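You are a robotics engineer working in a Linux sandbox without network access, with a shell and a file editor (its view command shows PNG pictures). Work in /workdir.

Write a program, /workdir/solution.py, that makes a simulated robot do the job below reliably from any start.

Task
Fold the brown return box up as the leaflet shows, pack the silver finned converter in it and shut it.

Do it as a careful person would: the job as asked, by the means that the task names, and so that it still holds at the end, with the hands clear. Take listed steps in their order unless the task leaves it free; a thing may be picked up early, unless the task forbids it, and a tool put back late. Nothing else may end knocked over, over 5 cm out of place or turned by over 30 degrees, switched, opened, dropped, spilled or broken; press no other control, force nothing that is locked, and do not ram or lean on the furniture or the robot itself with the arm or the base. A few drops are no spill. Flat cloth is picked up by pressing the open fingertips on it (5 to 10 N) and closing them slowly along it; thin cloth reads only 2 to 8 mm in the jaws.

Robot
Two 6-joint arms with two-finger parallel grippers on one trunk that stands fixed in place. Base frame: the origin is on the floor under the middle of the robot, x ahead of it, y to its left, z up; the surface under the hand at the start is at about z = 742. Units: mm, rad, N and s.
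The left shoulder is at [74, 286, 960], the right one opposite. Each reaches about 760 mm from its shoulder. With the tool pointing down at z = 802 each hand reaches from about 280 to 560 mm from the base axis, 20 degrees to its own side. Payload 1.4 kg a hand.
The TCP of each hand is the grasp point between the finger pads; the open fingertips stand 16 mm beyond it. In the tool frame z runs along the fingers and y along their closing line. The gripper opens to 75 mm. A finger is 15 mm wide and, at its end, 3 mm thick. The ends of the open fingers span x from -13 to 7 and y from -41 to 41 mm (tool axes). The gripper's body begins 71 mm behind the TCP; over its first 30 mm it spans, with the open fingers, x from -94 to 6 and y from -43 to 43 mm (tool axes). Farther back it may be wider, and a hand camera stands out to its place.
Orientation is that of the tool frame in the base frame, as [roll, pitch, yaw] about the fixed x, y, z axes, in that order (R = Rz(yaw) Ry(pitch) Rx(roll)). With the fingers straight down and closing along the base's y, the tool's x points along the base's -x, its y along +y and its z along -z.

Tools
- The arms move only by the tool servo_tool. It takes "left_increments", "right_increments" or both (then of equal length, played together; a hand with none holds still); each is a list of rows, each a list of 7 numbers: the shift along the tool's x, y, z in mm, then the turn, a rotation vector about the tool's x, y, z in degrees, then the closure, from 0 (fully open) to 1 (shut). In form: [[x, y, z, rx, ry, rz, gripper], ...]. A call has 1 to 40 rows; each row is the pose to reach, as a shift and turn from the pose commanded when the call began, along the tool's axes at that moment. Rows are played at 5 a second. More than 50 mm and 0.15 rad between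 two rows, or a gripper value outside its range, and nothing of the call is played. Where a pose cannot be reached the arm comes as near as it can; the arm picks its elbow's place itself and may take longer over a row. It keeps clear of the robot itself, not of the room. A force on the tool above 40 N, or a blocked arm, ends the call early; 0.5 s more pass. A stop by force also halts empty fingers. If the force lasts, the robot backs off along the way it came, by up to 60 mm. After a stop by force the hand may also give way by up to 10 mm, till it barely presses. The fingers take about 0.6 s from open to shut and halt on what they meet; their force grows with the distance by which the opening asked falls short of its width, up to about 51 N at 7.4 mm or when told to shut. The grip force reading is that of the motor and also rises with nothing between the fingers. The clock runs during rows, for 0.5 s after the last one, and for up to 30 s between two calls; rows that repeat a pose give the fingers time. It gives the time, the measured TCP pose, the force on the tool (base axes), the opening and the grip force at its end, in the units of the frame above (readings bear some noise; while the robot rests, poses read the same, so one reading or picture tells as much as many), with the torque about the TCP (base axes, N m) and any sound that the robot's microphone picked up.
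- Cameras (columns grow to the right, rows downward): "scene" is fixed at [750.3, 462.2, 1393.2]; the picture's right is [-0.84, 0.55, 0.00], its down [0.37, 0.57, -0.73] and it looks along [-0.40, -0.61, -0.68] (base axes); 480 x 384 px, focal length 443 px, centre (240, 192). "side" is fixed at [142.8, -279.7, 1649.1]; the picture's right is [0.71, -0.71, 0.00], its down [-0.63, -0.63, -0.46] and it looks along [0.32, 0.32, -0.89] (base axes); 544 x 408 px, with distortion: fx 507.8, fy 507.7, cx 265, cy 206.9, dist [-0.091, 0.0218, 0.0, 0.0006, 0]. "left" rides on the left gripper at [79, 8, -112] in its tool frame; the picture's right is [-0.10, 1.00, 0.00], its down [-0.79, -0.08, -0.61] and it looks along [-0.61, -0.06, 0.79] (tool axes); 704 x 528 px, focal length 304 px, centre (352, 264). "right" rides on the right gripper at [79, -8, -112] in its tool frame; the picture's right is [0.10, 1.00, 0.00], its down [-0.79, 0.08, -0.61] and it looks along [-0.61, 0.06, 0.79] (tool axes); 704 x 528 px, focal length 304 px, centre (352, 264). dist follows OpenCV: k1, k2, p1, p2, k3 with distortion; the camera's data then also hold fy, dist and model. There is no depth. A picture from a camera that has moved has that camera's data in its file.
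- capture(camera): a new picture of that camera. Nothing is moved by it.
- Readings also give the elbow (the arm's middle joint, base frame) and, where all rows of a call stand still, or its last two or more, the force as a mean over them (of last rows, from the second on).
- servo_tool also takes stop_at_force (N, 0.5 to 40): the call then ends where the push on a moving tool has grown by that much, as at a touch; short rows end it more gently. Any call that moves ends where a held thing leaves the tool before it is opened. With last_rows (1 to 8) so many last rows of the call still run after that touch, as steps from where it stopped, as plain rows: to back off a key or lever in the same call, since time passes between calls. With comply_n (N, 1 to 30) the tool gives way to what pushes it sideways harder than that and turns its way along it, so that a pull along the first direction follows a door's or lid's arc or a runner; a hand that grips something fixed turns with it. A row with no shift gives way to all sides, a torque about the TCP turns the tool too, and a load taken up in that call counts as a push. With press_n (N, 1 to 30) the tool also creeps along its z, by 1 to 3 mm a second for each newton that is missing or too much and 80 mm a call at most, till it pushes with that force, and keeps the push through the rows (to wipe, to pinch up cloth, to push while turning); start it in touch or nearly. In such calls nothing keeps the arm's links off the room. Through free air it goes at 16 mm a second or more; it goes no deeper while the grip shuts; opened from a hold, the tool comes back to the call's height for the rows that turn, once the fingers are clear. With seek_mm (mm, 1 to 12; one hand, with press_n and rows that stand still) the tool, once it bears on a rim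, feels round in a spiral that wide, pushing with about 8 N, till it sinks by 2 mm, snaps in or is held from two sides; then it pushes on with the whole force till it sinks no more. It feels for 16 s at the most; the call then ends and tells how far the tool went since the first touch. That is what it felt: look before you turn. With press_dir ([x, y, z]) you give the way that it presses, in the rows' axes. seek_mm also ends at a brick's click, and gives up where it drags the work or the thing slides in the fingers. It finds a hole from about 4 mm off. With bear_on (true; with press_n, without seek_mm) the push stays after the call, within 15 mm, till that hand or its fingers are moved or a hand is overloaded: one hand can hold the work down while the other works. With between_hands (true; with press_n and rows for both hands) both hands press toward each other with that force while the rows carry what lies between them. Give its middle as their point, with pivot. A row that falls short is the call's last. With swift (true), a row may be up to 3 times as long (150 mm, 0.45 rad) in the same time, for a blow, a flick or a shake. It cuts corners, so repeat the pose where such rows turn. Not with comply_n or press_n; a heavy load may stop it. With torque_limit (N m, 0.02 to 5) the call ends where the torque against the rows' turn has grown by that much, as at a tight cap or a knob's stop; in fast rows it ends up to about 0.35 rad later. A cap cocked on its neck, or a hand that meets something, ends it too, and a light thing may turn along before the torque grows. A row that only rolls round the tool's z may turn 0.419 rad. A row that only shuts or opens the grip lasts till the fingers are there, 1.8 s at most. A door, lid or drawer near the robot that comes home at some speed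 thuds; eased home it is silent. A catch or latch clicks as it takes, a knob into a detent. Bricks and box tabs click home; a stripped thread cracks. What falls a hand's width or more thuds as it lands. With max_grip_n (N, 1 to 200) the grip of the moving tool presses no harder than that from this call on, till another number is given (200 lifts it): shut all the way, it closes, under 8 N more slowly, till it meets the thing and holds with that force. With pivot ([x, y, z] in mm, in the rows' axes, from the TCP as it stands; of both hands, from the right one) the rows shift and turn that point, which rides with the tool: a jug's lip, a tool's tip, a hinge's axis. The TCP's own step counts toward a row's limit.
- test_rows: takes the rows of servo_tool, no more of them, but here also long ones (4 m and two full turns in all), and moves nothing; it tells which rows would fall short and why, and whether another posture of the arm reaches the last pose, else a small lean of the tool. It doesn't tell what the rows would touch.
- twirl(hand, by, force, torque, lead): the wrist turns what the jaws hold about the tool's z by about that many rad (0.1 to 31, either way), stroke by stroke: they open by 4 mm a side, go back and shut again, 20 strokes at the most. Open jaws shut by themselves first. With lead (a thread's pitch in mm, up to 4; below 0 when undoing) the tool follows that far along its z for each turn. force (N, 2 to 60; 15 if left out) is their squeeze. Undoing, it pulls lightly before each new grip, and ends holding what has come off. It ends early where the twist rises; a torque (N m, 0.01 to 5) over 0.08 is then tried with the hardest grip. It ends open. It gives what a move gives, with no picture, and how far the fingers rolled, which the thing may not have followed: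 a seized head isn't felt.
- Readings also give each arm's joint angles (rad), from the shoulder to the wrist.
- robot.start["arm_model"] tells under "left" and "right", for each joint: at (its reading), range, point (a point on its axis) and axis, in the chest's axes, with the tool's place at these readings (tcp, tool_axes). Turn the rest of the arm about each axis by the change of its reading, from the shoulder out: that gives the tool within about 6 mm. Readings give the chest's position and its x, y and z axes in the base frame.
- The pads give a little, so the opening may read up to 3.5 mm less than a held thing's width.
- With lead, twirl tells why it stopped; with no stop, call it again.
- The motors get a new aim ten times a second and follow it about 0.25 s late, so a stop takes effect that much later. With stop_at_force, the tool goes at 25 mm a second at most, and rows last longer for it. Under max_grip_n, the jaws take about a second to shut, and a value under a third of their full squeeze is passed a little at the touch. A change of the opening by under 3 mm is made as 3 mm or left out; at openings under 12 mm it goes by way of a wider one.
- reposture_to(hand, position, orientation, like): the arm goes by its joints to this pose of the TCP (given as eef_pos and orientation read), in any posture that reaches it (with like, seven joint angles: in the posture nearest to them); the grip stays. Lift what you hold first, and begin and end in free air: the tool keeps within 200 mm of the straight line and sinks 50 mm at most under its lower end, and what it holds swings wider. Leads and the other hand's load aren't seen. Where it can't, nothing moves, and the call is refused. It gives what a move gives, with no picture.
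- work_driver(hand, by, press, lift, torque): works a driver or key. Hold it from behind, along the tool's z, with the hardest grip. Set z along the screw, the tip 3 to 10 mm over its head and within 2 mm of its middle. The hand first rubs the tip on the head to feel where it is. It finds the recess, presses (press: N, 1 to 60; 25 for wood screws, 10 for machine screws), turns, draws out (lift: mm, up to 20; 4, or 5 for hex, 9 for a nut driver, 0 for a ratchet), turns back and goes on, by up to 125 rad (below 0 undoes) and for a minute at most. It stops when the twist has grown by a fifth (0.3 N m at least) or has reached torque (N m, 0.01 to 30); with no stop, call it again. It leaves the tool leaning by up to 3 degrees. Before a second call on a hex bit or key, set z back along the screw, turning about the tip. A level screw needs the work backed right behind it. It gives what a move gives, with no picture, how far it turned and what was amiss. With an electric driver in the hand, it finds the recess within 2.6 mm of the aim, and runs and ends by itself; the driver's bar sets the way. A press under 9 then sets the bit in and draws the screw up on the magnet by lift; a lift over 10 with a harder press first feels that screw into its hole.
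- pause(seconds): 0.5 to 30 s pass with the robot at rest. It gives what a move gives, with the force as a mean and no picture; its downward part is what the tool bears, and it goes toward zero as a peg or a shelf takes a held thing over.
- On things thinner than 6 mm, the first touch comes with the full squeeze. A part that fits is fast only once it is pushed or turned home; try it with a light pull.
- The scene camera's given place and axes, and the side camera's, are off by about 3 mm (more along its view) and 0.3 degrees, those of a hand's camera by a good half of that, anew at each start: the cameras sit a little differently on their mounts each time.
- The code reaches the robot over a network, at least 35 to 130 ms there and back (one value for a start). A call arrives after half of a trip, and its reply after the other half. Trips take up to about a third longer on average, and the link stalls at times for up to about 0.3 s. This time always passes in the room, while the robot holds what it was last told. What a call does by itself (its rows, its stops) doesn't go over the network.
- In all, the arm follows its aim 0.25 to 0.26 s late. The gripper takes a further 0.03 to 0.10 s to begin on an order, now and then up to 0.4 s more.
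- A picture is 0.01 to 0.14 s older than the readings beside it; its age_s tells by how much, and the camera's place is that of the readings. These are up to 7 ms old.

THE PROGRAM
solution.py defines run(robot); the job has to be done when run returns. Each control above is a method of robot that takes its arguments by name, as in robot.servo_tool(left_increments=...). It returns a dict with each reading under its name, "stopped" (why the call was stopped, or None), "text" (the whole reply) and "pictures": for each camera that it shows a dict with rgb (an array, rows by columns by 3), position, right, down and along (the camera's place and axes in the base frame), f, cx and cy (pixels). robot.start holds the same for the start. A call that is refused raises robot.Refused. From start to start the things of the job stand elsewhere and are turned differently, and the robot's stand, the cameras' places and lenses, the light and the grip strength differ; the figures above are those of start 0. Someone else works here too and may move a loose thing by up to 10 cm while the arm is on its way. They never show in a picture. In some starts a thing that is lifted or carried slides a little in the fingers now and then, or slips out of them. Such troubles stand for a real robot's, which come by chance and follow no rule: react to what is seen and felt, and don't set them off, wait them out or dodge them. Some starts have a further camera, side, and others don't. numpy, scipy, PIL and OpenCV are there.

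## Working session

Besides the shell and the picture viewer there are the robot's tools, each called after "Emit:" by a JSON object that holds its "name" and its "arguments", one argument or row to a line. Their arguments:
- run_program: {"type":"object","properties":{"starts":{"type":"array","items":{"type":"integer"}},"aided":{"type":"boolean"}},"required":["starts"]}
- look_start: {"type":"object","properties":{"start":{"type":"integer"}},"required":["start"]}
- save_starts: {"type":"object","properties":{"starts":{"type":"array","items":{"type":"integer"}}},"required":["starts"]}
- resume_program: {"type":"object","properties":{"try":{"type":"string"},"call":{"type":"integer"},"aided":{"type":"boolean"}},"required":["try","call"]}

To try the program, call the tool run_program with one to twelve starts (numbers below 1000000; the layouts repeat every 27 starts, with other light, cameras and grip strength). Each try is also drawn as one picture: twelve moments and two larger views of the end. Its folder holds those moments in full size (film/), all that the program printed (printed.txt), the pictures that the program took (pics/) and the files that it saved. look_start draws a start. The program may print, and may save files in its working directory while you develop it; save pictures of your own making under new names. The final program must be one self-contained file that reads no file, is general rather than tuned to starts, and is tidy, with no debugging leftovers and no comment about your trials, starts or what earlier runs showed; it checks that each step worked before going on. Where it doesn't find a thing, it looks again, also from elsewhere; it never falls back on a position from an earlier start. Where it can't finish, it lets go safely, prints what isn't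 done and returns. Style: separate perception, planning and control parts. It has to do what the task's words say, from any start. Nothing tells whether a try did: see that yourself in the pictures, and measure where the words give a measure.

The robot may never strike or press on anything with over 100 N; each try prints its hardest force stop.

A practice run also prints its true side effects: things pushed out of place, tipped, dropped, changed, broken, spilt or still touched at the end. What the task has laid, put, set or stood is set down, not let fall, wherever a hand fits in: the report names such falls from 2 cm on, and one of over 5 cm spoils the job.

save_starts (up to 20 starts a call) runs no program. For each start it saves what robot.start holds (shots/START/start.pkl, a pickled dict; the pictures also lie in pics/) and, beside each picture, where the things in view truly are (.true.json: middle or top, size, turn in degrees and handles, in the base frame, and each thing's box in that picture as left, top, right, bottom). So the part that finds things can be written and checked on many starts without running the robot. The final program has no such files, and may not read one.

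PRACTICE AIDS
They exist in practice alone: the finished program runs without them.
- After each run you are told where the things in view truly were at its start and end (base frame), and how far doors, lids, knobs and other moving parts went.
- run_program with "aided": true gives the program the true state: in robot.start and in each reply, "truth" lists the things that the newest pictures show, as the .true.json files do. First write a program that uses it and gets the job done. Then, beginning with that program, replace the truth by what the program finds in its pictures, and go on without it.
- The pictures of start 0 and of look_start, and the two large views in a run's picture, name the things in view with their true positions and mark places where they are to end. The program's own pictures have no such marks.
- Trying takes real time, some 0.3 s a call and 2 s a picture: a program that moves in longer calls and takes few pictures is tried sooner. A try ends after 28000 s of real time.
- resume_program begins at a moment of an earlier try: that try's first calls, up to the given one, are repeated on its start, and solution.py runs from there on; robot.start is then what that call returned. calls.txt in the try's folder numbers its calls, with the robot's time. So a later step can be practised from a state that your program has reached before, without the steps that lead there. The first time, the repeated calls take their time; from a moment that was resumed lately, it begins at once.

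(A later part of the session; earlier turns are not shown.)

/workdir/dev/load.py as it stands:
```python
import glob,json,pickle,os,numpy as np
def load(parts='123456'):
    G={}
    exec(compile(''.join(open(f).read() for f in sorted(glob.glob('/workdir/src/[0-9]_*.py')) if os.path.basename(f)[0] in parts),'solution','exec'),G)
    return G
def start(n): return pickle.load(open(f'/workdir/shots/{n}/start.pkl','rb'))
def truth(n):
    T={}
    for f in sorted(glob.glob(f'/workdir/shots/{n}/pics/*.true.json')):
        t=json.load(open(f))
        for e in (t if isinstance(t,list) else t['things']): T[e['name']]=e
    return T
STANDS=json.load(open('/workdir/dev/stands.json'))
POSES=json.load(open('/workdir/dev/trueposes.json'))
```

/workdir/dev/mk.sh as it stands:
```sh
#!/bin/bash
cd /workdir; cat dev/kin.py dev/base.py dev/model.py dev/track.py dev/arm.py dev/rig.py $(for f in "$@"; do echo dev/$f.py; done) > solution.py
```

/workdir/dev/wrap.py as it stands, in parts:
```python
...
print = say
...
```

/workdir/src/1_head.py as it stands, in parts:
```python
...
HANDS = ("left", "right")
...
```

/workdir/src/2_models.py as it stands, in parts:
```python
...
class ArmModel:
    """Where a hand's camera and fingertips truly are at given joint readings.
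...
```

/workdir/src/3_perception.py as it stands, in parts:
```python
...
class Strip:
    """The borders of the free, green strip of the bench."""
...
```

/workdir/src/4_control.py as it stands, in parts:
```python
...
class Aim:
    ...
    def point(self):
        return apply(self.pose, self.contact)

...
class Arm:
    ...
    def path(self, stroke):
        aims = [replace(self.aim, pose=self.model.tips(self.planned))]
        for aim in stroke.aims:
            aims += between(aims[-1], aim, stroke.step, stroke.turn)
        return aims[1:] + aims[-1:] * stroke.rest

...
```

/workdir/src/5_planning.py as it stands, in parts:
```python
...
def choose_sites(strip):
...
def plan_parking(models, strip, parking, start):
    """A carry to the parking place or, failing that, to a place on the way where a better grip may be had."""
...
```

```bash
cd /workdir; cat dev/tr.sh; grep -n "" runs/074_start122/trace.txt | sed -n '100,140p' | cut -c1-230
```

```text
#!/bin/sh
# tr.sh RUN STEP_FROM STEP_TO [skip]: the trace between two steps' ends
a=$(grep "^== $2 " runs/$1/log.txt | sed 's/.*call \([0-9]*\).*/\1/'); b=$(grep "^== $3 " runs/$1/log.txt | sed 's/.*call \([0-9]*\).*/\1/')
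awk -v a=$a -v b=$b -v k=${4:-0} -v n=${5:-999} '$1>a+k && $1<=b && $1<=a+k+n && $2!="N"' runs/$1/trace.txt | sed -E "s/ (${DROP:-ls|rs|lbe|rbe|lfe|rfe})-?[0-9]+//g" | cut -c1-170
100:170 r aim (-216 -17 71) is (-215 -17 75) open 75.0 F[-0.9 -2.4 0.6] o[-0.7 -2.0 -2.3] | [395.2, 137.0, 27.8] 
101:172 r aim (-216 -17 71) is (-215 -17 75) open 75.0 F[-1.2 -2.7 1.6] o[-1.0 -1.2 -0.5] | [395.2, 137.0, 27.8] 
102:173 r aim (-216 -17 71) is (-215 -17 75) open 75.0 F[-0.9 -1.3 0.9] o[-1.2 -1.2 -1.1] | [395.2, 137.0, 27.8] 
103:174 r aim (-203 -24 120) is (-204 -23 117) open 75.0 F[-0.8 -0.1 -0.7] o[-1.1 -1.0 -1.9] | [395.2, 137.0, 27.8] 
104:175 r aim (-109 -129 165) is (-110 -129 164) open 0.0 F[2.5 2.1 -0.3] o[0.1 -0.8 -1.0] | [395.3, 137.0, 27.7] 
105:176 l aim (47 162 165) is (48 163 167) open 0.0 F[-0.8 -0.2 -0.7] o[1.4 1.0 0.4] | [395.2, 137.0, 27.8] 
106:179 r aim (-165 -93 190) is (-165 -93 190) open 0.0 F[1.7 0.7 0.9] o[-0.5 0.6 -0.2] | [395.3, 137.0, 28.0] 
107:180 l aim (-61 100 190) is (-60 102 191) open 0.0 F[5.3 0.0 2.2] o[1.3 0.3 -0.3] | [395.2, 137.0, 27.8] 
108:183 l aim (97 288 220) is (96 287 220) open 0.0 F[-0.4 -0.1 -0.4] o[1.3 0.2 0.5] | [395.1, 137.0, 27.9] 
109:184 r aim (-215 -17 71) is (-213 -19 73) open 75.0 F[-1.2 -1.3 1.3] o[-0.5 -0.6 -0.9] | [395.2, 137.0, 27.8] 
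110:186 r aim (-215 -17 71) is (-213 -19 73) open 75.0 F[-0.7 -1.4 0.5] o[-0.4 -0.6 -1.4] | [395.2, 137.0, 27.8] 
111:187 r aim (-215 -17 71) is (-213 -19 73) open 75.0 F[-1.3 -2.4 0.1] o[-0.5 -0.3 -0.5] | [395.2, 137.0, 27.8] 
112:188 r aim (-202 -25 120) is (-203 -26 117) open 75.0 F[-2.5 -2.8 -0.9] o[-0.6 -1.3 0.0] | [395.2, 137.0, 27.8] 
113:189 r aim (-109 -129 165) is (-109 -129 165) open 0.0 F[1.4 1.0 0.7] o[-0.8 -0.5 -0.9] | [395.3, 137.0, 27.7] 
114:190 l aim (47 162 165) is (49 162 164) open 0.0 F[-2.6 0.5 -1.0] o[0.8 0.9 1.1] | [395.2, 137.0, 27.8] 
115:193 r aim (-165 -93 190) is (-167 -94 188) open 0.0 F[2.5 2.0 1.0] o[-1.9 0.1 -0.4] | [395.3, 137.0, 28.0] 
116:194 l aim (-60 101 190) is (-60 103 190) open 0.0 F[2.0 0.1 0.7] o[1.9 1.5 0.7] | [395.2, 137.0, 27.8] 
117:197 l aim (98 288 220) is (98 288 220) open 0.0 F[-1.1 -1.8 -2.2] o[1.7 0.0 -0.1] | [395.1, 137.0, 27.9] 
118:198 r aim (-215 -16 71) is (-214 -16 72) open 75.0 F[-0.8 -1.6 -0.3] o[-0.5 -0.9 0.1] | [395.2, 137.0, 27.8] 
119:200 r aim (-215 -16 71) is (-214 -15 72) open 75.0 F[-0.8 -1.2 0.9] o[-1.5 0.1 -0.6] | [395.2, 137.0, 27.8] 
120:201 r aim (-215 -16 71) is (-214 -15 72) open 75.0 F[-1.8 -1.4 0.1] o[-0.1 -1.1 -0.4] | [395.2, 137.0, 27.8] 
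121:202 r aim (-202 -24 120) is (-204 -24 117) open 75.0 F[-0.4 0.4 -0.8] o[-1.1 -0.9 -1.6] | [395.2, 137.0, 27.8] 
122:203 r aim (-109 -128 165) is (-108 -130 163) open 0.0 F[1.3 0.6 -0.1] o[-1.0 -1.3 -0.5] | [395.3, 137.0, 27.7] 
123:204 l aim (48 162 165) is (50 163 165) open 0.0 F[-1.1 0.5 -0.3] o[-0.1 0.5 -0.4] | [395.2, 137.0, 27.8] 
```

```bash
cd /workdir; sed -n '36,66p' runs/074_start122/trace.txt | cut -c1-150; cat src/4_control.py
```

```text
68 r aim (-72 -51 132) is (-70 -51 135) open 75.0 F[4.1 2.5 0.4] o[0.9 -0.5 -0.5] | [395.2, 137.0, 27.8] 
70 r aim (-118 -91 166) is (-119 -91 163) open 75.0 F[2.1 2.1 -0.2] o[1.1 0.0 -0.1] | [395.2, 137.0, 27.8] 
72 r aim (-91 -22 104) is (-93 -22 106) open 75.0 F[-1.4 -1.2 -0.9] o[1.1 0.5 0.0] | [395.2, 137.0, 27.8] 
74 r aim (-62 46 160) is (-63 45 155) open 75.0 F[0.8 0.7 -1.1] o[0.3 -0.4 0.7] | [395.2, 137.0, 27.8] 
76 r aim (-100 -19 155) is (-99 -19 153) open 75.0 F[0.6 2.1 -0.9] o[1.3 0.0 -0.8] | [395.2, 137.0, 27.8] 
78 r aim (-75 20 164) is (-75 19 167) open 75.0 F[-1.1 -3.2 -0.4] o[0.3 0.2 0.5] | [395.2, 137.0, 27.8] 
80 r aim (-48 63 161) is (-46 61 164) open 75.0 F[-2.7 -7.7 -1.2] o[0.8 0.2 -0.4] | [395.2, 137.0, 27.8] 
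82 r aim (-84 -31 152) is (-85 -30 150) open 75.0 F[1.1 2.8 -0.5] o[0.3 1.1 0.3] | [395.2, 137.0, 27.8] 
84 r aim (-85 -78 168) is (-85 -78 170) open 75.0 F[-2.7 -2.1 -1.5] o[0.7 0.3 -0.3] | [395.2, 137.0, 27.8] 
86 r aim (-100 -69 120) is (-100 -70 117) open 75.0 F[1.9 1.1 -0.5] o[0.8 -0.6 0.9] | [395.2, 137.0, 27.8] 
88 r aim (-74 -27 165) is (-75 -28 168) open 75.0 F[-1.8 -2.8 -1.5] o[0.0 1.1 0.4] | [395.2, 137.0, 27.8] 
90 r aim (-131 -85 153) is (-131 -86 150) open 75.0 F[1.7 2.0 0.3] o[0.6 -0.2 0.1] | [395.2, 137.0, 27.8] 
92 r aim (-106 -131 165) is (-106 -131 166) open 0.0 F[-2.6 -1.2 -0.4] o[0.3 0.0 -0.5] | [395.3, 137.0, 27.7] 
93 r aim (-106 -131 165) is (-105 -131 167) open 75.0 F[-1.5 0.0 -0.5] o[0.3 0.3 0.2] | [395.3, 137.0, 27.7] 
94 l aim (44 163 165) is (46 164 164) open 74.6 F[-2.1 -0.5 -0.2] o[-0.8 -0.5 0.2] | [395.2, 137.0, 27.8] 
97 r aim (-109 -129 165) is (-109 -130 164) open 0.0 F[2.0 0.5 0.7] o[-1.2 0.0 -0.2] | [395.2, 137.0, 27.8] 
98 l aim (47 162 165) is (48 163 163) open 0.0 F[1.5 1.3 0.6] o[2.3 1.1 1.1] | [395.2, 137.0, 27.8] 
101 r aim (-199 -157 190) is (-199 -158 189) open 0.0 F[2.4 1.5 0.0] o[2.7 1.1 -0.1] | [395.3, 137.0, 28.0] 
102 l aim (-95 37 190) is (-95 38 189) open 0.0 F[2.5 -0.6 0.8] o[1.4 1.9 0.5] | [395.2, 137.0, 27.8] 
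105 l aim (97 288 220) is (97 288 218) open 0.0 F[-0.2 -0.6 -0.4] o[2.0 1.4 0.6] | [395.1, 137.0, 27.9] 
106 r aim (-233 -83 71) is (-232 -83 74) open 75.0 F[-1.1 -1.4 1.1] o[0.0 -0.3 -1.7] | [395.1, 137.0, 27.9] 
108 r aim (-227 -72 71) is (-226 -72 74) open 75.0 F[0.7 -0.4 -0.2] o[-0.5 -0.6 -0.7] | [395.1, 137.0, 27.9] 
109 r aim (-227 -72 71) is (-226 -72 73) open 75.0 F[0.1 0.5 -0.7] o[-0.7 -0.9 -1.2] | [395.1, 137.0, 27.9] 
110 r aim (-227 -72 39) is (-225 -72 42) open 75.0 F[-0.2 -0.3 1.5] o[-0.4 -1.2 -1.0] | [395.1, 137.0, 27.9] 
111 r aim (-229 -72 37) is (-227 -72 40) open 75.0 F[0.3 0.9 0.5] o[-1.0 -0.7 -1.8] | [395.1, 137.0, 27.9] 
112 r aim (-229 -72 4) is (-226 -70 25) open 74.8 F[0.3 -3.1 9.6] o[-0.8 -0.9 -1.4] | [395.1, 137.0, 27.9] 
113 r aim (-227 -72 4) is (-221 -58 26) open 0.0 F[-0.9 -0.4 7.9] o[-0.1 -0.7 -1.6] | [395.2, 137.0, 27.8] 
114 r aim (-227 -72 4) is (-235 -68 25) open 74.8 F[-0.1 -2.6 8.1] o[-1.2 0.1 0.2] | [395.1, 137.0, 27.9] 
115 r aim (-227 -72 74) is (-229 -71 72) open 74.8 F[1.2 -0.6 -2.0] o[-0.8 -1.0 -1.1] | [395.1, 137.0, 27.9] 
116 r aim (-227 -72 74) is (-228 -72 72) open 74.8 F[0.5 -0.3 -0.3] o[-0.5 0.0 -1.4] | [395.1, 137.0, 27.9] 
117 r aim (-227 -72 74) is (-228 -71 72) open 74.8 F[0.1 -0.4 -0.8] o[-0.3 -0.8 -0.7] | [395.1, 137.0, 27.9] 
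# -------------------------------------------------------------------------------------- control

JOINT_STIFFNESS = np.array([80, 80, 80, 10, 10, 10.0])
LINK_FLEX = 0.06
MOST_LEAD, MOST_LEAD_TURN = 118, 0.44
FULL_GRIP = 200
NEAR_ENOUGH = 45
ASTRAY = 14


@dataclass(frozen=True)
class Aim:
    """The fingertips' true pose and opening, and the force that their point `contact` is to put on the work."""

    pose: np.ndarray
    opening: float
    force: np.ndarray = field(default_factory=lambda: np.zeros(3))
    contact: np.ndarray = field(default_factory=lambda: np.zeros(3))

    @property
    def point(self):
        return apply(self.pose, self.contact)

    def moved(self, offset):
        return replace(self, pose=shift(offset) @ self.pose)

    def eased(self, share=0.0):
        return replace(self, force=share * self.force)

    def pushing(self, force):
        return replace(self, force=np.array(force, float))

    def opened(self, opening):
        return replace(self, opening=opening)

    def raised(self, height):
        return self.eased().moved((0, 0, height))

    def drawn_back(self, distance):
        return self.eased().moved(-distance * self.pose[:3, 2])


@dataclass(frozen=True)
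class Stroke:
    """Aims to go through in rows of at most `step` mm and `turn` rad, and rows of rest after the last.

    With `within`, the hand is brought that near to each aim, in so many `tries`, before it goes on."""

    aims: list
    step: float = 30
    rest: int = 1
    turn: float = 0.12
    grip: float = None
    within: float = None
    tries: int = 3


def between(a, b, step, turn):
    gap = pose_gap(b.pose, a.pose)
    count = max(1, int(np.ceil(max(norm(gap[:3]) / step, norm(gap[3:]) / turn))))
    return [Aim(pose(twist(t * gap)[:3, :3] @ a.pose[:3, :3], a.pose[:3, 3] + t * gap[:3]),
                a.opening + t * (b.opening - a.opening), a.force + t * (b.force - a.force), b.contact)
            for t in np.arange(1, count + 1) / count]


class Arm:
    """One arm: its readings, its aim, and the joint command that lies beyond the aim by what the force needs."""

    def __init__(self, start, hand):
        self.hand, self.model = hand, ArmModel(start, hand)
        self.read(start)
        self.aim = Aim(np.eye(4), self.opening)
        self.settle()

    def read(self, reply):
        self.reading, self.opening = read_pose(reply, self.hand), reply[self.hand + "_opening"]
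        self.joints = self.model.chain.solve(self.reading, np.array(reply[self.hand + "_joint angles"])[MOVING_JOINTS])[0]

    def settle(self):
        """Take the measured pose as the commanded one, as the robot does when it stops a call."""
        self.command, self.commanded, self.planned = self.reading, self.joints, self.joints
        self.aim, self.bias = Aim(self.tips(), self.aim.opening), np.zeros(3)

    def recalibrate(self, errors, tips_in_camera):
        self.model.errors = errors
        if tips_in_camera is not None:
            self.model.tips_in_camera = tips_in_camera
        self.aim = replace(self.aim, pose=self.model.tips(self.planned))

    def tips(self):
        return self.model.tips(self.joints - LINK_FLEX * (self.commanded - self.joints))

    def shortfall(self, aim):
        return aim.point - apply(self.tips(), aim.contact)

    def path(self, stroke):
        aims = [replace(self.aim, pose=self.model.tips(self.planned))]
        for aim in stroke.aims:
            aims += between(aims[-1], aim, stroke.step, stroke.turn)
        return aims[1:] + aims[-1:] * stroke.rest

    def swing(self, aim):
        """A path to the aim that is straight in the joints."""
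        goal = self.model.posture(aim.pose, 0.03, NEAR_ENOUGH)
        if goal is None:
            raise Trouble(f"the {self.hand} hand cannot reach there")
        change = goal - self.planned
        return [Aim(self.model.tips(self.planned + t * change), self.aim.opening + t * (aim.opening - self.aim.opening))
                for t in np.linspace(0, 1, int(np.abs(change).max() / 0.1) + 3)[1:]] + [aim] * 2

    def rows(self, path):
        """For each row of the path: its aim, the joints that reach the aim, and the joints to command.

        The command may lead the hand only so far, or the robot would take the arm for blocked."""
        chain, planned, before, rows = self.model.chain, self.planned, self.commanded, []
        for aim in path:
            planned = self.model.solve(aim.pose, planned, 0.02, NEAR_ENOUGH)
            if planned is None:
                raise Trouble(f"the {self.hand} hand cannot reach there")
            T, points, axes = chain.frames(planned)
            lead = (1 + LINK_FLEX) * np.cross(axes, aim.point - points) @ aim.force / 1000 / JOINT_STIFFNESS
            ahead = pose_gap(chain.tcp(planned + lead), T)
            lead /= max(1, norm(ahead[:3]) / MOST_LEAD, norm(ahead[3:]) / MOST_LEAD_TURN)
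            commanded = np.clip(planned + lead, chain.low + 0.005, chain.high - 0.005)
            gap = pose_gap(chain.tcp(commanded), chain.tcp(before))
            parts = int(max(norm(gap[:3]) / 42, norm(gap[3:]) / 0.13)) + 1
            rows += [(aim, planned, before + (commanded - before) * (k + 1) / parts) for k in range(parts)]
            before = commanded
        return rows

    def increments(self, rows):
        gaps = [(inv(self.command) @ self.model.chain.tcp(commanded), aim.opening) for aim, _, commanded in rows]
        return [np.r_[T[:3, 3], rotation_vector(T[:3, :3]) / DEG, np.clip(1 - opening / WIDE_OPEN, 0, 1)].tolist() for T, opening in gaps]

    def reached(self, row):
        self.aim, self.planned, self.commanded = row
        self.command = self.model.chain.tcp(self.commanded)


class Slipped(Trouble):
    """What the fingers held has left them."""

    def __init__(self, rest_of_path):
        super().__init__("what the fingers held slipped out")
        self.rest_of_path = rest_of_path


class Rig:
    """Both arms and their cameras."""

    def __init__(self, robot):
        self.robot = robot
        self.arms = {hand: Arm(robot.start, hand) for hand in HANDS}
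        self.clicks = 0
        self.adrift = set()

    def read(self, reply):
        for arm in self.arms.values():
            arm.read(reply)
        self.clicks += sum(line.count("click") for line in reply["text"].splitlines() if line.startswith("heard"))

    def play(self, hand, path, grip=None):
        arm = self.arms[hand]
        rows = arm.rows(path)
        options = {} if grip is None else {"max_grip_n": grip}
        for first in range(0, len(rows), 40):
            batch = rows[first:first + 40]
            try:
                reply = self.robot.servo_tool(**{hand + "_increments": arm.increments(batch)}, **options)
            except self.robot.Refused as refusal:
                raise Trouble(f"the robot refused a move: {refusal}")
            arm.reached(batch[-1])
            self.read(reply)
            if reply["stopped"]:
                for each in self.arms.values():
                    each.settle()
                self.adrift.update(HANDS)
                row = re.search(r"row (\d+).*held thing", reply["stopped"])
                if row:
                    raise Slipped([aim for aim, _, _ in rows[first + int(row[1]) - 1:]])
                raise Trouble(reply["stopped"])
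            if "out of reach" in reply["text"]:
                self.adrift.add(hand)
                if norm(arm.shortfall(arm.aim)) > 30:
                    raise Trouble(f"the {hand} hand was kept from its path")

    def play_through(self, hand, path, grip=None):
        """Play the path to its end. Card that gives way in the fingers halts both arms, so both take up their aims again."""
        other = self.arms[OTHER[hand]]
        held = other.aim
        for _ in range(8):
            try:
                if held.force.any() and other.aim is not held:
                    self.play(other.hand, other.path(Stroke([held.eased(0.5), held])))
            except Slipped:
                continue
            try:
                return self.play(hand, path, grip)
            except Slipped as slip:
                path = slip.rest_of_path
        raise Trouble("the card keeps slipping in the fingers")

    def run(self, hand, *strokes):
        arm = self.arms[hand]
        for stroke in strokes:
            if stroke.within is None:
                arm.bias = np.zeros(3)
                self.play_through(hand, arm.path(stroke), stroke.grip)
            else:
                for aim in stroke.aims:
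                    self.insist(arm, aim, stroke)

    def insist(self, arm, aim, stroke):
        """What the hand falls short by is added to its command, and kept for the next aim."""
        for _ in range(stroke.tries):
            self.play_through(arm.hand, arm.path(Stroke([aim.moved(arm.bias)], 4, 0, 0.07)))
            shortfall = arm.shortfall(aim)
            if norm(shortfall) < stroke.within:
                return
            arm.bias = arm.bias + 0.8 * shortfall
            arm.bias *= min(1, 35 / norm(arm.bias))

    def hop(self, hand, aim):
        """Go to the aim through free air."""
        arm = self.arms[hand]
        arm.bias = np.zeros(3)
        for _ in range(2):
            if hand in self.adrift or norm(arm.shortfall(arm.aim)) > ASTRAY:
                self.regain(hand)
            if norm(pose_gap(aim.pose, arm.aim.pose) * POSE_WEIGHTS) > 8 or aim.opening != arm.aim.opening:
                self.play_through(hand, arm.swing(aim))

    def regain(self, hand):
        """Give a hand in free air a known command again, which a stop under load leaves in doubt."""
        arm = self.arms[hand]
        try:
            target = arm.reading
            reply = self.robot.reposture_to(hand=hand, position=target[:3, 3].tolist(),
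                                            orientation=Rotation.from_matrix(target[:3, :3]).as_euler("xyz").tolist(),
                                            like=np.insert(arm.joints, 2, 0).tolist())
        except self.robot.Refused:
            return
        arm.settle()
        self.read(reply)
        self.adrift.discard(hand)

    def view(self, hand):
        picture = self.robot.capture(camera=hand)["pictures"][hand]
        model = self.arms[hand].model
        joints = model.chain.solve(camera_pose(picture) @ inv(model.mount), self.arms[hand].joints)[0]
        return View(picture, hand, joints, model.camera(joints))
```

View /workdir/runs/074_start122/film.png

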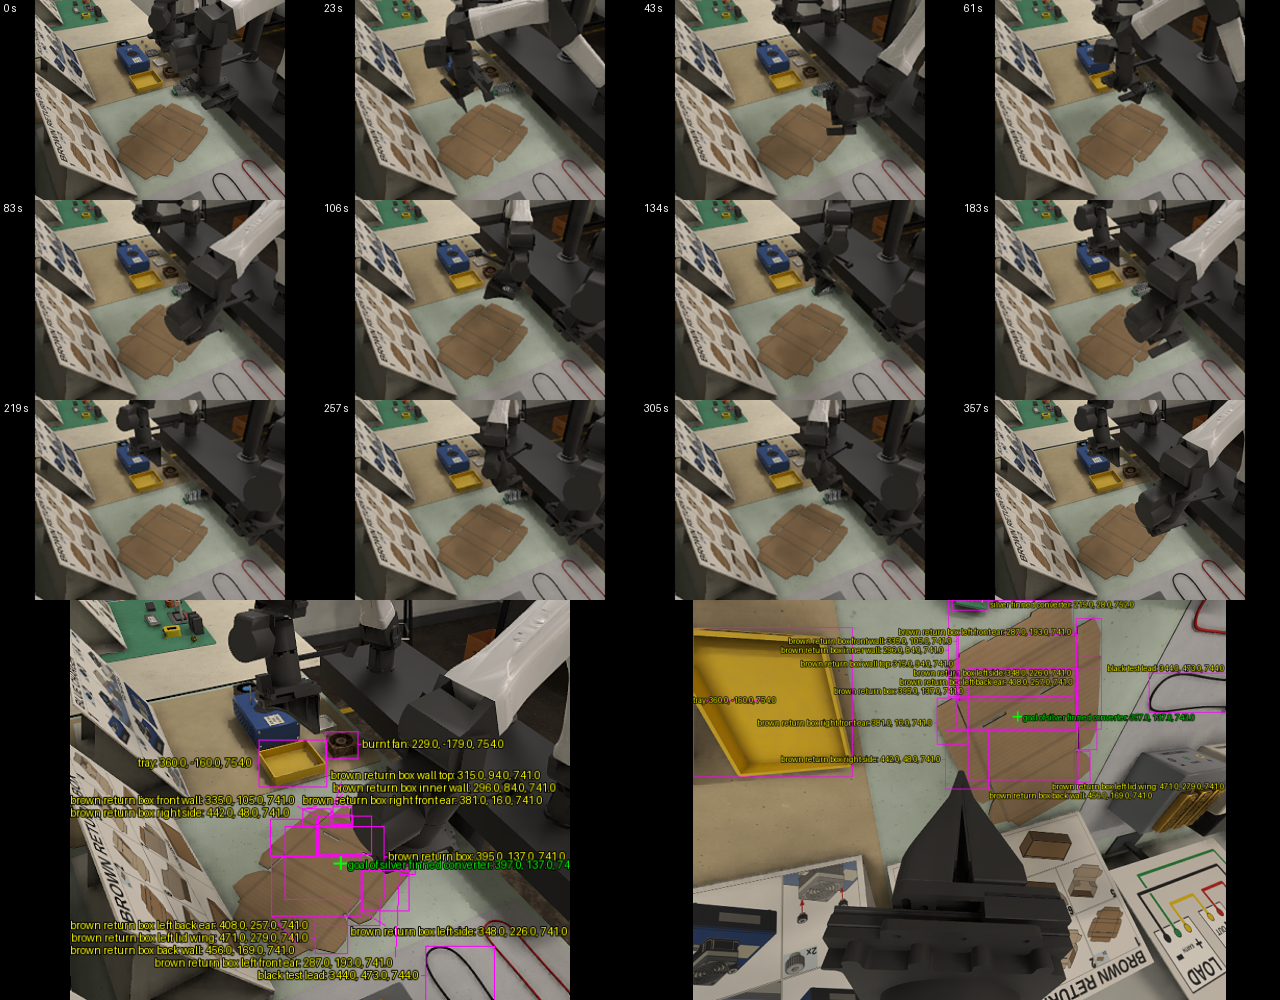

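```bash
cd /workdir; grep -h "look 1 (call" runs/07[034]_*/log.txt | sed 's/.*err//' | tr '\n' ' '; echo; python - <<'E'
import json
P=json.load(open('dev/trueposes.json')); S=json.load(open('dev/stands.json'))
print(type(P), list(P.items())[:1] if isinstance(P,dict) else P[0])
for k in range(27):
    p=P[str(k)] if isinstance(P,dict) else P[k]; print(k,S[str(k)] if isinstance(S,dict) else S[k],p)
E
grep -h "converter [0-9]" runs/07[034]_*/log.txt | head -0; for d in runs/06[89]_* runs/07[034]_*; do awk -v d=$d '/converter [0-9]/{match($0,/true \(\[[^]]*\]/); s=substr($0,RSTART+6,RLENGTH-6); if(s!=p) printf "%s ", s; p=s} END{print d}' $d/log.txt; done | cut -c1-200
```

```text
 [-9.0, 2.9, 1.1]    [3.3, -2.2, -0.7]    [-12.8, 8.5, 1.0]    [-4.3, -7.4, -0.5]    [-0.4, -2.4, -0.3]    [-10.5, 5.2, 1.1]    [-8.7, 2.7, 0.3]    [-9.2, -2.0, -0.3]    [1.8, 3.9, 0.8]    [-8.5, 2.3, 0.4]    [-10.9, 0.5, 1.1]    [-5.9, -5.1, -1.4]    [-8.2, -1.9, -0.5]    [-23.2, 2.5, 0.6]    [-0.3, 5.1, 0.9]    [3.6, -6.1, -0.9]    [-8.2, 3.1, 0.5]    [-24.5, 1.4, 0.3]    [-6.4, 4.0, 1.3]    [-13.5, 1.7, 0.5]    [-3.9, -6.2, -1.0]    [-5.7, -5.7, -0.9]   
<class 'list'> [394.07175903846013, -33.422081312964266, -0.05462488569520838]
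0 [200, -250] [394.07175903846013, -33.422081312964266, -0.05462488569520838]
1 [200, -200] [385.8191343672132, 92.37836461352657, 0.21964097333635307]
2 [250, -150] [389.8752110575892, 116.39539964640146, 0.2525312865645964]
3 [200, -150] [421.35026777414646, 76.12289827851907, -0.1716107877403197]
4 [150, -100] [383.68885839211146, 168.38224623628142, 0.3954139063922778]
5 [250, -150] [381.1070767882794, 97.21285598479783, 0.16645801672456728]
6 [300, -100] [495.5805805581621, 117.96988361717817, -0.543169501257048]
7 [200, -200] [312.8037025244651, 52.864144043402106, 0.11363250115980587]
8 [150, -150] [362.06964019258834, 137.48544967949712, 0.17974441982459613]
9 [250, -150] [383.95068773067453, 87.31839338392908, -0.03245215049938289]
10 [150, -150] [322.55259774446415, 93.97391122181719, -0.16505271001979582]
11 [200, -200] [425.907873047603, 80.38930321571394, -0.03405244355346421]
12 [150, -100] [310.09589462826824, 162.6284730723631, 0.44553884717809655]
13 [150, -150] [301.3721600298701, 135.2153457634609, -0.23640147844380793]
14 [150, -100] [395.2076542794101, 136.80486430902258, 0.4873824378155723]
15 [250, -150] [405.1162037503483, 108.64792651059929, -0.11931928346387252]
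16 [200, -150] [393.74775531143104, 74.78327589239379, 0.4350044606318256]
17 [150, -100] [380.3346629217094, 137.4278608735171, 0.5133604322201726]
18 [250, -150] [364.2213957157266, 98.94061574268736, -0.338226284823]
19 [150, -150] [326.664021933135, 122.6433478049576, 0.0972950717155547]
20 [150, -150] [334.42224626663653, 123.87936047295835, -0.6619966509188352]
21 [150, -100] [266.97777764862826, 136.79268350666166, -0.059366735680792385]
22 [150, -100] [327.10433351859035, 199.13008294002006, -0.06524379026853877]
23 [200, -100] [328.6938892395344, 136.8068956708787, 0.0506403568289763]
24 [200, -100] [335.380090390972, 163.40102604699456, 0.5239519120865911]
25 [250, -200] [390.07540330449444, 10.508862739709185, -0.21083363609188996]
26 [150, -50] [395.5396444689521, 201.53643162714974, -0.5449697544976828]
[377.0, -201.0, 752.0] [537.0, -203.0, 752.0] [374.0, 61.0, 755.0] runs/070_start54
[328.0, -132.0, 752.0] [411.0, -154.0, 752.0] [556.0, -154.0, 752.0] runs/070_start55
[385.0, -67.0, 753.0] [444.0, -8.0, 752.0] [562.0, -52.0, 752.0] [380.0, 82.0, 755.0] runs/070_start60
[468.0, -89.0, 752.0] [534.0, -99.0, 752.0] [367.0, 68.0, 755.0] runs/070_start62
[593.0, -94.0, 752.0] [553.0, -106.0, 752.0] [371.0, 49.0, 755.0] runs/070_start63
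[240.0, -25.0, 752.0] [302.0, -48.0, 752.0] [387.0, -49.0, 752.0] [510.0, -35.0, 752.0] [534.0, -53.0, 752.0] [379.0, 76.0, 755.0] runs/070_start66
[369.0, -142.0, 752.0] [562.0, -154.0, 752.0] runs/070_start79
[383.0, 12.0, 752.0] [534.0, 0.0, 752.0] [366.0, 130.0, 755.0] runs/070_start80
[457.0, -97.0, 752.0] [551.0, -104.0, 752.0] [367.0, 57.0, 755.0] runs/073_start83
runs/073_start84
runs/073_start85
[534.0, -86.0, 752.0] [550.0, -103.0, 752.0] [370.0, 51.0, 755.0] runs/073_start86
[287.0, -128.0, 752.0] [377.0, -154.0, 752.0] [563.0, -159.0, 752.0] [382.0, 58.0, 755.0] runs/073_start88
[451.0, -69.0, 752.0] [485.0, -75.0, 752.0] [538.0, -98.0, 752.0] [372.0, 71.0, 755.0] runs/073_start91
runs/073_start92
[372.0, -82.0, 752.0] [521.0, -101.0, 752.0] [466.0, -115.0, 752.0] [374.0, 66.0, 755.0] runs/073_start94
[234.0, -39.0, 752.0] [322.0, -48.0, 752.0] [408.0, -51.0, 752.0] [548.0, -53.0, 752.0] runs/073_start95
[432.0, -93.0, 752.0] [543.0, -102.0, 752.0] [355.0, 57.0, 755.0] runs/074_start111
[461.0, -17.0, 752.0] [545.0, -52.0, 752.0] [355.0, 73.0, 755.0] runs/074_start112
[500.0, -125.0, 752.0] [561.0, -151.0, 752.0] [379.0, 47.0, 755.0] runs/074_start119
[234.0, -39.0, 752.0] [215.0, 28.0, 752.0] runs/074_start122
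[401.0, -100.0, 752.0] [559.0, -102.0, 752.0] [377.0, 44.0, 755.0] runs/074_start123
[452.0, -90.0, 752.0] [545.0, -104.0, 752.0] [360.0, 46.0, 755.0] runs/074_start124
[357.0, -46.0, 752.0] [543.0, -46.0, 752.0] [510.0, -33.0, 752.0] [375.0, 80.0, 755.0] runs/074_start125
[343.0, -81.0, 752.0] [528.0, -99.0, 752.0] [344.0, 56.0, 755.0] runs/074_start127awk: fatal: cannot open file `runs/068_start27/log.txt' for reading: No such file or directory
awk: fatal: cannot open file `runs/068_start28/log.txt' for reading: No such file or directory
awk: fatal: cannot open file `runs/068_start33/log.txt' for reading: No such file or directory
awk: fatal: cannot open file `runs/068_start39/log.txt' for reading: No such file or directory
awk: fatal: cannot open file `runs/068_start52/log.txt' for reading: No such file or directory
awk: fatal: cannot open file `runs/068_start53/log.txt' for reading: No such file or directory
awk: fatal: cannot open file `runs/069_start32/log.txt' for reading: No such file or directory
awk: fatal: cannot open file `runs/069_start33/log.txt' for reading: No such file or directory
awk: fatal: cannot open file `runs/069_start36/log.txt' for reading: No such file or directory
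awk: fatal: cannot open file `runs/069_start39/log.txt' for reading: No such file or directory
awk: fatal: cannot open file `runs/069_start41/log.txt' for reading: No such file or directory
awk: fatal: cannot open file `runs/069_start52/log.txt' for reading: No such file or directory
awk: fatal: cannot open file `runs/069_start53/log.txt' for reading: No such file or directory
```

```bash
cd /workdir; cat src/2_models.py | sed -n 1,140p
```

```text
# --------------------------------------------------------------------------------------- models

DOWN = np.diag([-1.0, 1.0, -1.0])
FINGERTIPS = shift((0, 0, 16))
MOVING_JOINTS = [0, 1, 3, 4, 5, 6]
LEAST_ELBOW_BEND = 0.33
POSE_WEIGHTS = np.array([1, 1, 1, 200, 200, 200.0])


def read_pose(reply, hand):
    return pose(Rotation.from_euler("xyz", reply[hand + "_orientation"]).as_matrix(), reply[hand + "_eef_pos"])


def camera_pose(picture):
    axes = np.array([picture["right"], picture["down"], picture["along"]]).T
    return pose(nearest_rotation(axes), picture["position"])


def camera_mount(side):
    axes = [[-0.0978 * side, -0.7869, -0.6093], [0.9952, -0.0773 * side, -0.0596 * side], [0, -0.6123, 0.7906]]
    return pose(nearest_rotation(np.array(axes)), (79.05, 7.6 * side, -112.15))


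class Chain:
    """An arm's kinematics as the robot itself reckons them."""

    def __init__(self, start, hand):
        model = start["arm_model"][hand]
        chest = pose(np.array(start["chest axes"]).T, start["chest position"])
        self.rest = np.array(model["at"])[MOVING_JOINTS]
        self.low, self.high = np.array(model["range"])[MOVING_JOINTS].T
        self.low[2] = max(self.low[2], LEAST_ELBOW_BEND)
        self.points = apply(chest, model["point"])[MOVING_JOINTS]
        axes = np.array(model["axis"])[MOVING_JOINTS] @ chest[:3, :3].T
        self.axes = axes / norm(axes, axis=1)[:, None]
        self.tool = chest @ pose(nearest_rotation(np.array(model["tool_axes"]).T), model["tcp"])

    def frames(self, joints):
        """The TCP's pose, and a point on each joint's axis and its direction."""
        R, t, points, axes = np.eye(3), np.zeros(3), [], []
        for point, axis, turn in zip(self.points, self.axes, joints - self.rest):
            points.append(R @ point + t)
            axes.append(R @ axis)
            R = R @ rodrigues(axis, turn)
            t = points[-1] - R @ point
        return pose(R, t) @ self.tool, np.array(points), np.array(axes)

    def tcp(self, joints):
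        return self.frames(joints)[0]

    def solve(self, target, joints, margin=-0.1, frames=None):
        """Joint angles near the given ones that reach the target, and how far they fall short of it."""
        low, high = self.low + margin, self.high - margin
        joints = np.clip(joints, low, high)
        for _ in range(40):
            T, points, axes = (frames or self.frames)(joints)
            gap = pose_gap(target, T) * POSE_WEIGHTS
            if norm(gap) < 0.03:
                break
            J = np.vstack([np.cross(axes, T[:3, 3] - points).T, axes.T]) * POSE_WEIGHTS[:, None]
            step = np.linalg.solve(J.T @ J + 25 * np.eye(6), J.T @ gap)
            blocked = np.where(step > 0, joints >= high, joints <= low)
            if blocked.any():
                J[:, blocked] = 0
                step = np.linalg.solve(J.T @ J + 400 * np.eye(6), J.T @ gap)
                if norm(step) < 1e-4:
                    break
            joints = np.clip(joints + step / max(1, np.abs(step).max() / 0.4), low, high)
        return joints, norm(gap)


class ArmModel:
    """Where a hand's camera and fingertips truly are at given joint readings.

    The errors are, in this order: joint offsets, the pose of the arm's foot, the pose of the camera
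    on its mount, joint gains and the lengths of the two long links."""

    SPREAD = np.r_[[3 * DEG] * 6, 8, 8, 4, [0.7 * DEG] * 3, 1.5, 1.5, 3, [0.3 * DEG] * 3, [0.4 * DEG] * 6, 1, 1]
    USUAL = np.array([0.7, 0.7, 1.4, 0.8, 1.5, 0.0])

    def __init__(self, start, hand):
        self.chain = Chain(start, hand)
        self.mount = camera_mount(SIDE_OF[hand])
        self.errors = np.zeros(len(self.SPREAD))
        self.tips_in_camera = inv(self.mount) @ FINGERTIPS

    def camera_frames(self, joints, errors):
        T, points, axes = self.chain.frames(joints + errors[:6] + errors[18:24] * (joints - self.USUAL))
        links = np.diff(points[1:4], axis=0)
        T[:3, 3] += errors[24:] @ (links / norm(links, axis=1)[:, None])
        foot = shift((400, 0, TABLE)) @ twist(errors[6:12]) @ shift((-400, 0, -TABLE))
        return foot @ T @ self.mount @ twist(errors[12:18]), points, axes

    def camera(self, joints, errors=None):
        return self.camera_frames(joints, self.errors if errors is None else errors)[0]

    def frames(self, joints):
        T, points, axes = self.camera_frames(joints, self.errors)
        return T @ self.tips_in_camera, points, axes

    def tips(self, joints):
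        return self.frames(joints)[0]

    def solve(self, target, joints, margin, tolerance=0.5):
        """The joint readings at which the fingertips are at the target, or None."""
        joints, short = self.chain.solve(target, joints, margin, self.frames)
        return joints if short < tolerance else None

    def posture(self, target, margin, tolerance=0.5):
        """The same, with no regard to where the arm is now."""
        for roll in (0, -1.6, 1.6):
            joints = self.solve(target, np.array([0, 0.9, 1.0, 1.0, 1.57, roll]), margin, tolerance)
            if joints is not None:
                return joints
        return None


# The box's frame: the origin is under the middle of the base, u runs from the front wall to the
# back wall and v to the left. Outlines are those of the flat blank and run anticlockwise.
CARD = 3.0
EDGE_SPACING = 6
MAP_CORNER = np.array([-140, -130])


def flipped(outline):
    return [(u, -v) for u, v in outline[::-1]]


def mirrored(half):
    return half + flipped(half)


SIDE = [(45.7, 81.5), (45.7, 119.5), (-45.7, 119.5), (-45.7, 81.5)]
FRONT_EAR = [(-45.7, 84.5), (-45.7, 117.5), (-74, 117.5), (-94, 107.5), (-94, 84.5)]
BACK_EAR = [(91.5, 84.5), (91.5, 107.5), (71.3, 117.5), (45.7, 117.5), (45.7, 84.5)]
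WING = [(168.7, 77), (157.3, 107), (127, 107), (113.9, 100.6), (104.7, 94.3), (98.6, 88.3), (95.2, 83.3), (93.5, 77)]
SLOT = [(-39.7, 26.6), (-44, 26.6), (-44, 62.6), (-39.7, 62.6)]
# name: the panel it hangs on, a point on the crease, the crease's axis (folding inward is positive), outline
PANELS = {
    "base": (None, None, None, mirrored([(49, 81.5), (-49, 81.5)])),
```

```bash
cd /workdir; cat > /tmp/map.py <<'E'
import sys; sys.path.insert(0,'/workdir/dev')
from load import *
G=load(); globals().update(G)
S=pickle.load(open('/workdir/shots/14/start.pkl','rb')) if os.path.exists('/workdir/shots/14') else start(0)
models={h:ArmModel(S,h) for h in HANDS}
strip=Strip(145,615,-95,340); sites=choose_sites(strip)
import time
part=int(sys.argv[1])
for x in ((175,205),(190,220))[part]:
    for y in (-90,-40,20,90,180):
        t=time.time()
        r=[plan_parking(models,strip,sites.parking,np.array([x,y,yaw])) for yaw in range(-90,90,30)]
        print(x,y,' '.join('--' if c is None else c.hand[0]+'%3d'%c.put.point[0] for c in r),'%.0fs'%(time.time()-t),flush=True)
E
(timeout 560 python /tmp/map.py 0 > /tmp/m0 & timeout 560 python /tmp/map.py 1 > /tmp/m1; wait); sort -n /tmp/m0 /tmp/m1
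```

```text
175 -40 -- -- -- -- -- -- 15s
175 -90 -- -- -- -- -- -- 14s
175 180 -- -- -- -- -- -- 16s
175 20 -- -- -- -- -- -- 16s
175 90 -- -- -- -- -- -- 15s
190 -40 -- -- -- r271 -- -- 14s
190 -90 -- -- -- r271 -- -- 14s
190 180 -- -- -- l271 -- -- 16s
190 20 -- -- -- r271 -- -- 15s
190 90 -- -- -- r271 -- -- 14s
205 -40 -- -- -- r286 -- -- 12s
205 -90 -- -- -- r286 -- -- 12s
205 180 -- -- -- l286 -- -- 11s
205 20 -- -- -- r286 -- -- 11s
205 90 -- -- -- r286 -- -- 11s
220 -40 -- -- r301 r301 r301 -- 8s
220 -90 -- -- r301 r301 r301 -- 10s
220 180 -- -- r301 l301 l301 -- 11s
220 20 -- -- r301 r301 r301 -- 10s
220 90 -- -- r301 r301 l301 -- 10s
```

```bash
cd /workdir; grep -n "def near" -A4 src/1_head.py src/2_models.py; cat src/mk.sh; cat dev/evalconv.py; cat dev/wrap.py | sed -n 1,200p
```

```text
src/1_head.py:83:def nearest_rotation(M):
src/1_head.py-84-    U, _, V = np.linalg.svd(M)
src/1_head.py-85-    return U @ V
src/1_head.py-86-
src/1_head.py-87-
--
src/1_head.py:111:def near(a, b, distance, angle):
src/1_head.py-112-    """Whether two places are within that distance and angle of each other."""
src/1_head.py-113-    return norm(np.subtract(a[:2], b[:2])) < distance and abs(wrap(a[2] - b[2])) < angle
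src/1_head.py-114-
src/1_head.py-115-
#!/bin/bash
# mk.sh [dev]  -> /workdir/solution.py
cd /workdir/src; python3 - "$@" <<'P'
import glob,sys,os
parts=[open(f).read().strip('\n') for f in sorted(glob.glob('[0-9]_*.py'))]
if len(sys.argv)>1: parts.append(open('/workdir/dev/wrap.py').read().replace('FROM = None','FROM = %r'%(tuple(sys.argv[2:4]) or None,)).replace('LAST = None','LAST = %s'%os.environ.get('LAST')).replace('AT = None','AT = %s'%os.environ.get('AT')))
open('/workdir/solution.py','w').write('\n\n\n'.join(parts)+'\n')
P
import sys,pickle; sys.path.insert(0,'/workdir/dev')
from load import *
G=load(); globals().update(G)
src=open('/workdir/src/3_perception.py').read(); src=src[src.index('def converter_match'):]
import re
fs={}
for z in (12,17,21):
    g=dict(G); exec(re.sub(r'floor \+ [A-Za-z_\[\]0-9 /.*]+\n','floor + %d\n'%z,src,1),g); fs[z]=g['converter_match']
out={z:[] for z in fs}
for run in sys.argv[1:]:
    L=pickle.load(open(f'/workdir/runs/{run}/looks.pkl','rb'))
    errs=np.array([[float(x) for x in m] for m in re.findall(r'err \[([-0-9.]+), ([-0-9.]+)',open(f'/workdir/runs/{run}/log.txt').read())]); common=np.median(errs,0)
    for l in L:
        if l['kind']!='converter': continue
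        t=l['truth'].get('silver finned converter')
        vs=[View(dict(v['picture'],rgb=cv2.imdecode(np.frombuffer(v['picture']['rgb'],np.uint8),1)),v['hand'],v['joints'],v['camera']) for v in l['views']]
        for z,f in fs.items():
            s,p=max(f(v,Strip(**l['strip']),*l['args']) for v in vs)
            out[z].append((len(vs),s,*(np.array(p[:2])-t['centre'][:2]-common),wrap(p[2]-t['yaw'],180),abs(wrap(t['yaw']))>90))
for z,o in out.items():
    o=np.array(o,float)
    for n in (1,2):
        for flip in (0,1):
            k=o[(o[:,0]==n)&(o[:,5]==flip)]; print(z,n,flip,len(k),'score min/mean',k[:,1].min().round(2),k[:,1].mean().round(2),'err',k[:,2:5].mean(0).round(1),'sd',k[:,2:5].std(0).round(1))
# ---- development wrapper: logs estimates against the truth, saves states and views
import pickle, time, os
FROM = None
LAST = None
AT = None
SHORT = {n: ''.join(w[0] for w in n.split()) for n in PANELS}; SHORT.update(flap='fl', lid='lid')
LOG = open('log.txt', 'w')
def log(*a, **k): _print(*a, file=LOG, flush=True)
import builtins; _print = builtins.print
def say(*a, **k): log(*a); _print(*[str(x)[:150] for x in a], flush=True)
print = say
class Logged:
    def __init__(s, robot):
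        s.robot, s.start, s.Refused, s.calls, s.truth, s.fresh, s.log, s.t = robot, robot.start, robot.Refused, 0, {}, {}, [], 0
        s.said = {}; s.note(robot.start)
    def note(s, r):
        s.t = r.get('time_s', s.t)
        if 'truth' in r:
            s.fresh = {t['name'].replace('brown return box', '').replace('lid wing', 'wing').replace('lid flap', 'flap').strip() or 'box': t for t in r['truth']}
            s.truth.update(s.fresh)
    def __getattr__(s, name):
        if name.startswith('__'): raise AttributeError(name)
        def call(**k):
            try: r = getattr(s.robot, name)(**k)
            except s.robot.Refused: s.calls += 1; raise
            s.calls += 1; s.note(r)
            if r.get('stopped'): log('   STOP call', s.calls, r['stopped'][:110])
            if name != 'capture':
                extra = [l for l in r['text'].splitlines() if l.strip() and not re.match(r'(time_s|(left|right)_[a-z_ ]*|chest [a-z]*|truth):', l) and l != r.get('stopped')]
                for l in extra:
                    key = re.sub(r'[-0-9.]+', '', l)[:60]; s.said[key] = s.said.get(key, 0) + 1
                    if s.said[key] < 6: log('   call', s.calls, l[:260])
                s.log.append(dict(call=s.calls, name=name, text=r['text'], truth=s.fresh, hand=next((h for h in HANDS if h + '_increments' in k), None)))
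            return r
        return call
def true_place(t):
    pairs = [((0, 0), t['box']['centre'][:2])] if 'box' in t else []
    pairs += [(p, t[k]['pivot'][:2]) for k, p in (('left side', (0, 81.5)), ('right side', (0, -81.5)), ('front wall', (-49, 0)), ('back wall', (49, 0))) if k in t]
    if len(pairs) < 2: return None
    a, b = (np.array([complex(*p[i]) for p in pairs]) for i in (0, 1))
    w = np.angle(((b - b.mean()) * (a - a.mean()).conj()).sum()); c = b.mean() - a.mean() * np.exp(1j * w)
    return np.array([c.real, c.imag, w / DEG])
def r1(v): return np.round(np.array(v, float), 1).tolist()
class DevRig(Rig):
    def view(s, hand):
        picture = s.robot.capture(camera=hand)["pictures"][hand]; model = s.arms[hand].model
        joints = model.chain.solve(camera_pose(picture) @ inv(model.mount), s.arms[hand].joints)[0]
        v = View(picture, hand, joints, model.camera(joints)); v.raw = dict(picture={k: (np.uint8(x) if k == 'rgb' else x) for k, x in picture.items()}, hand=hand, joints=joints, call=s.robot.calls, truth=dict(s.robot.fresh))
        s.seen.append(v); return v
    def play(s, hand, path, grip=None):
        try: Rig.play(s, hand, path, grip)
        finally:
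            a = s.arms[hand]; R = s.robot; B = inv(s.job.box.frame)
            if R.log: R.log[-1]['dev'] = 'aim %s is %s open %.1f' % (*('(%d %d %d)' % tuple(np.round(apply(B, p))) for p in (a.aim.point, apply(a.tips(), a.aim.contact))), a.opening)
class DevJob(Job):
    def __init__(s, robot):
        Job.__init__(s, robot); s.rig.__class__ = DevRig; s.rig.seen = []; s.rig.job = s; s.looks = []
    def keep(s, kind, views, **more):
        s.looks.append(dict(kind=kind, views=[dict(v.raw, camera=v.camera) for v in views], truth=dict(s.rig.robot.truth), watched=s.watched, holds=list(s.holds), **more))
    def look(s):
        before = s.box; R = s.rig.robot; n = len(s.rig.seen)
        try: views = Job.look(s)
        except Trouble: s.keep('lost', s.rig.seen[n:], before=(before.place, before.angles)); raise
        t = {**views[0].raw['truth'], **R.fresh}; p = true_place(t)
        line = '  look %d (call %d) %s misfit %.2f' % (len(s.looks), R.calls, r1(s.box.place), misfit(views, s.box))
        if p is not None: line += ' err %s' % r1(s.box.place - p)
        log(line, ' '.join('%s %.0f/%s' % (SHORT[k], s.box.angles[k], '%.0f' % t[k]['now'] if k in t else '?') for k in PANELS if k in s.watched or (k in t and abs(t[k].get('now', 0) - s.box.angles[k]) > 9)), '(%d views)' % (len(s.rig.seen) - n) * (len(s.rig.seen) - n > len(views)))
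        s.keep('look', views, before=(before.place, before.angles), after=(s.box.place, s.box.angles)); s.rig.seen.clear()
        return views
    def calibrate(s):
        try: Job.calibrate(s)
        finally: s.keep('calibrate', s.rig.seen, after=(s.box.place, s.box.angles)); s.rig.seen.clear()
        log('  strip', r1(list(vars(s.strip).values())), {h: r1(m.errors[:6] / DEG) + r1((m.mount @ m.tips_in_camera)[:3, 3]) for h, m in s.models.items()})
_find, _calibrate = find_converter, calibrate
def calibrate(models, sightings, place):
    out = _calibrate(models, sightings, place); log('  sightings', len(sightings), 'misses', r1(np.percentile(out[2], (50, 90, 100)))); return out
def find_converter(views, strip, centre, distance, floor=TABLE):
    score, place = max(converter_match(view, strip, centre, distance, floor) for view in views); t = JOB.rig.robot.truth.get('silver finned converter')
    log('  converter %d' % len(JOB.looks), r1(place), 'score %.2f' % score, 'true', t and (t['centre'], t['yaw'], t.get('tilt')))
    JOB.keep('converter', views, args=(centre, distance, floor), strip=vars(strip)); JOB.rig.seen.clear(); return np.array(place) if score > CONVERTER_SCORE else None
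def state(job):
    arms = {h: dict({k: v for k, v in vars(a).items() if k not in ('model', 'aim')}, aim=vars(a.aim), errors=a.model.errors, tips=a.model.tips_in_camera) for h, a in job.arms.items()}
    return dict(start={k: v for k, v in job.rig.robot.start.items() if k != 'pictures'}, calls=job.rig.robot.calls, truth=job.rig.robot.truth, arms=arms, box=(job.box.place, job.box.angles), strip=job.strip and vars(job.strip),
                holds={h: f.__name__ for h, f in job.holds.items()}, converter=job.converter, creased=set(job.creased), packed=job.packed)
def restore(job, S):
    for h, a in job.arms.items():
        d = dict(S['arms'][h]); a.model.errors, a.model.tips_in_camera = d.pop('errors'), d.pop('tips'); a.aim = Aim(**d.pop('aim')); vars(a).update(d)
    job.rig.robot.calls, job.rig.robot.truth = S['calls'], S['truth']; job.box = Box(*S['box']); job.strip = Strip(**S['strip']); job.sites = choose_sites(job.strip)
    job.holds = {h: globals()[f] for h, f in S['holds'].items()}; job.converter, job.creased, job.packed = S['converter'], S['creased'], S['packed']
def run(robot):
    global JOB
    global FROM
    R = Logged(robot); first = 0; now = robot.start
    if now['time_s'] < 1: FROM = None
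    if FROM:
        first = int(FROM[1]) + 1; S = pickle.load(open('/workdir/runs/%s/state_%s.pkl' % FROM, 'rb')); R.start = S['start']
    JOB = job = DevJob(R)
    if FROM: restore(job, S)
    if FROM and AT:
        for a in job.arms.values(): a.read(now); a.aim = a.aim.opened(a.opening); a.settle()
        job.rig.adrift.update(HANDS); job.holds.clear(); job.expect(AT); job.watched = tuple(AT); job.look()
    steps = list(job.steps())
    try:
        for k, step in enumerate(steps):
            if k < first: continue
            ok = job.achieve(step); (log if ok and (k != LAST or not FROM) and k < len(steps) - 1 else say)('== %d %s: %s, attempts %d, call %d, t %.0f' % (k, step.goal, 'ok' if ok else 'FAILED', job.attempt, R.calls, R.t), flush=True)
            if not ok: job.let_go(); return
            if k == LAST and FROM: pickle.dump(state(job), open('state_%d.pkl' % k, 'wb')); return
            pickle.dump(state(job), open('state_%d.pkl' % k, 'wb'))
    finally:
        for look in job.looks:
            for v in look['views']:
                if not isinstance(v['picture']['rgb'], bytes): v['picture']['rgb'] = cv2.imencode('.png', v['picture']['rgb'])[1].tobytes()
        pickle.dump(job.looks, open('looks.pkl', 'wb'))
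        with open('trace.txt', 'w') as f:
            for e in R.log:
                t = e['truth']; p = true_place(t); force = [re.search(r'%s_force: (.*)' % h, e['text']) for h in (e['hand'], OTHER.get(e['hand']))]
                f.write('%d %s %s F%s | %s %s\n' % (e['call'], str(e['hand'])[0], e.get('dev', ''), ' o'.join(x[1].replace(',', '') for x in force if x), p is not None and r1(p) or '', ' '.join('%s%.0f' % (SHORT[k], t[k]['now']) for k in PANELS if k in t and abs(t[k].get('now', 0)) > 2)))
```

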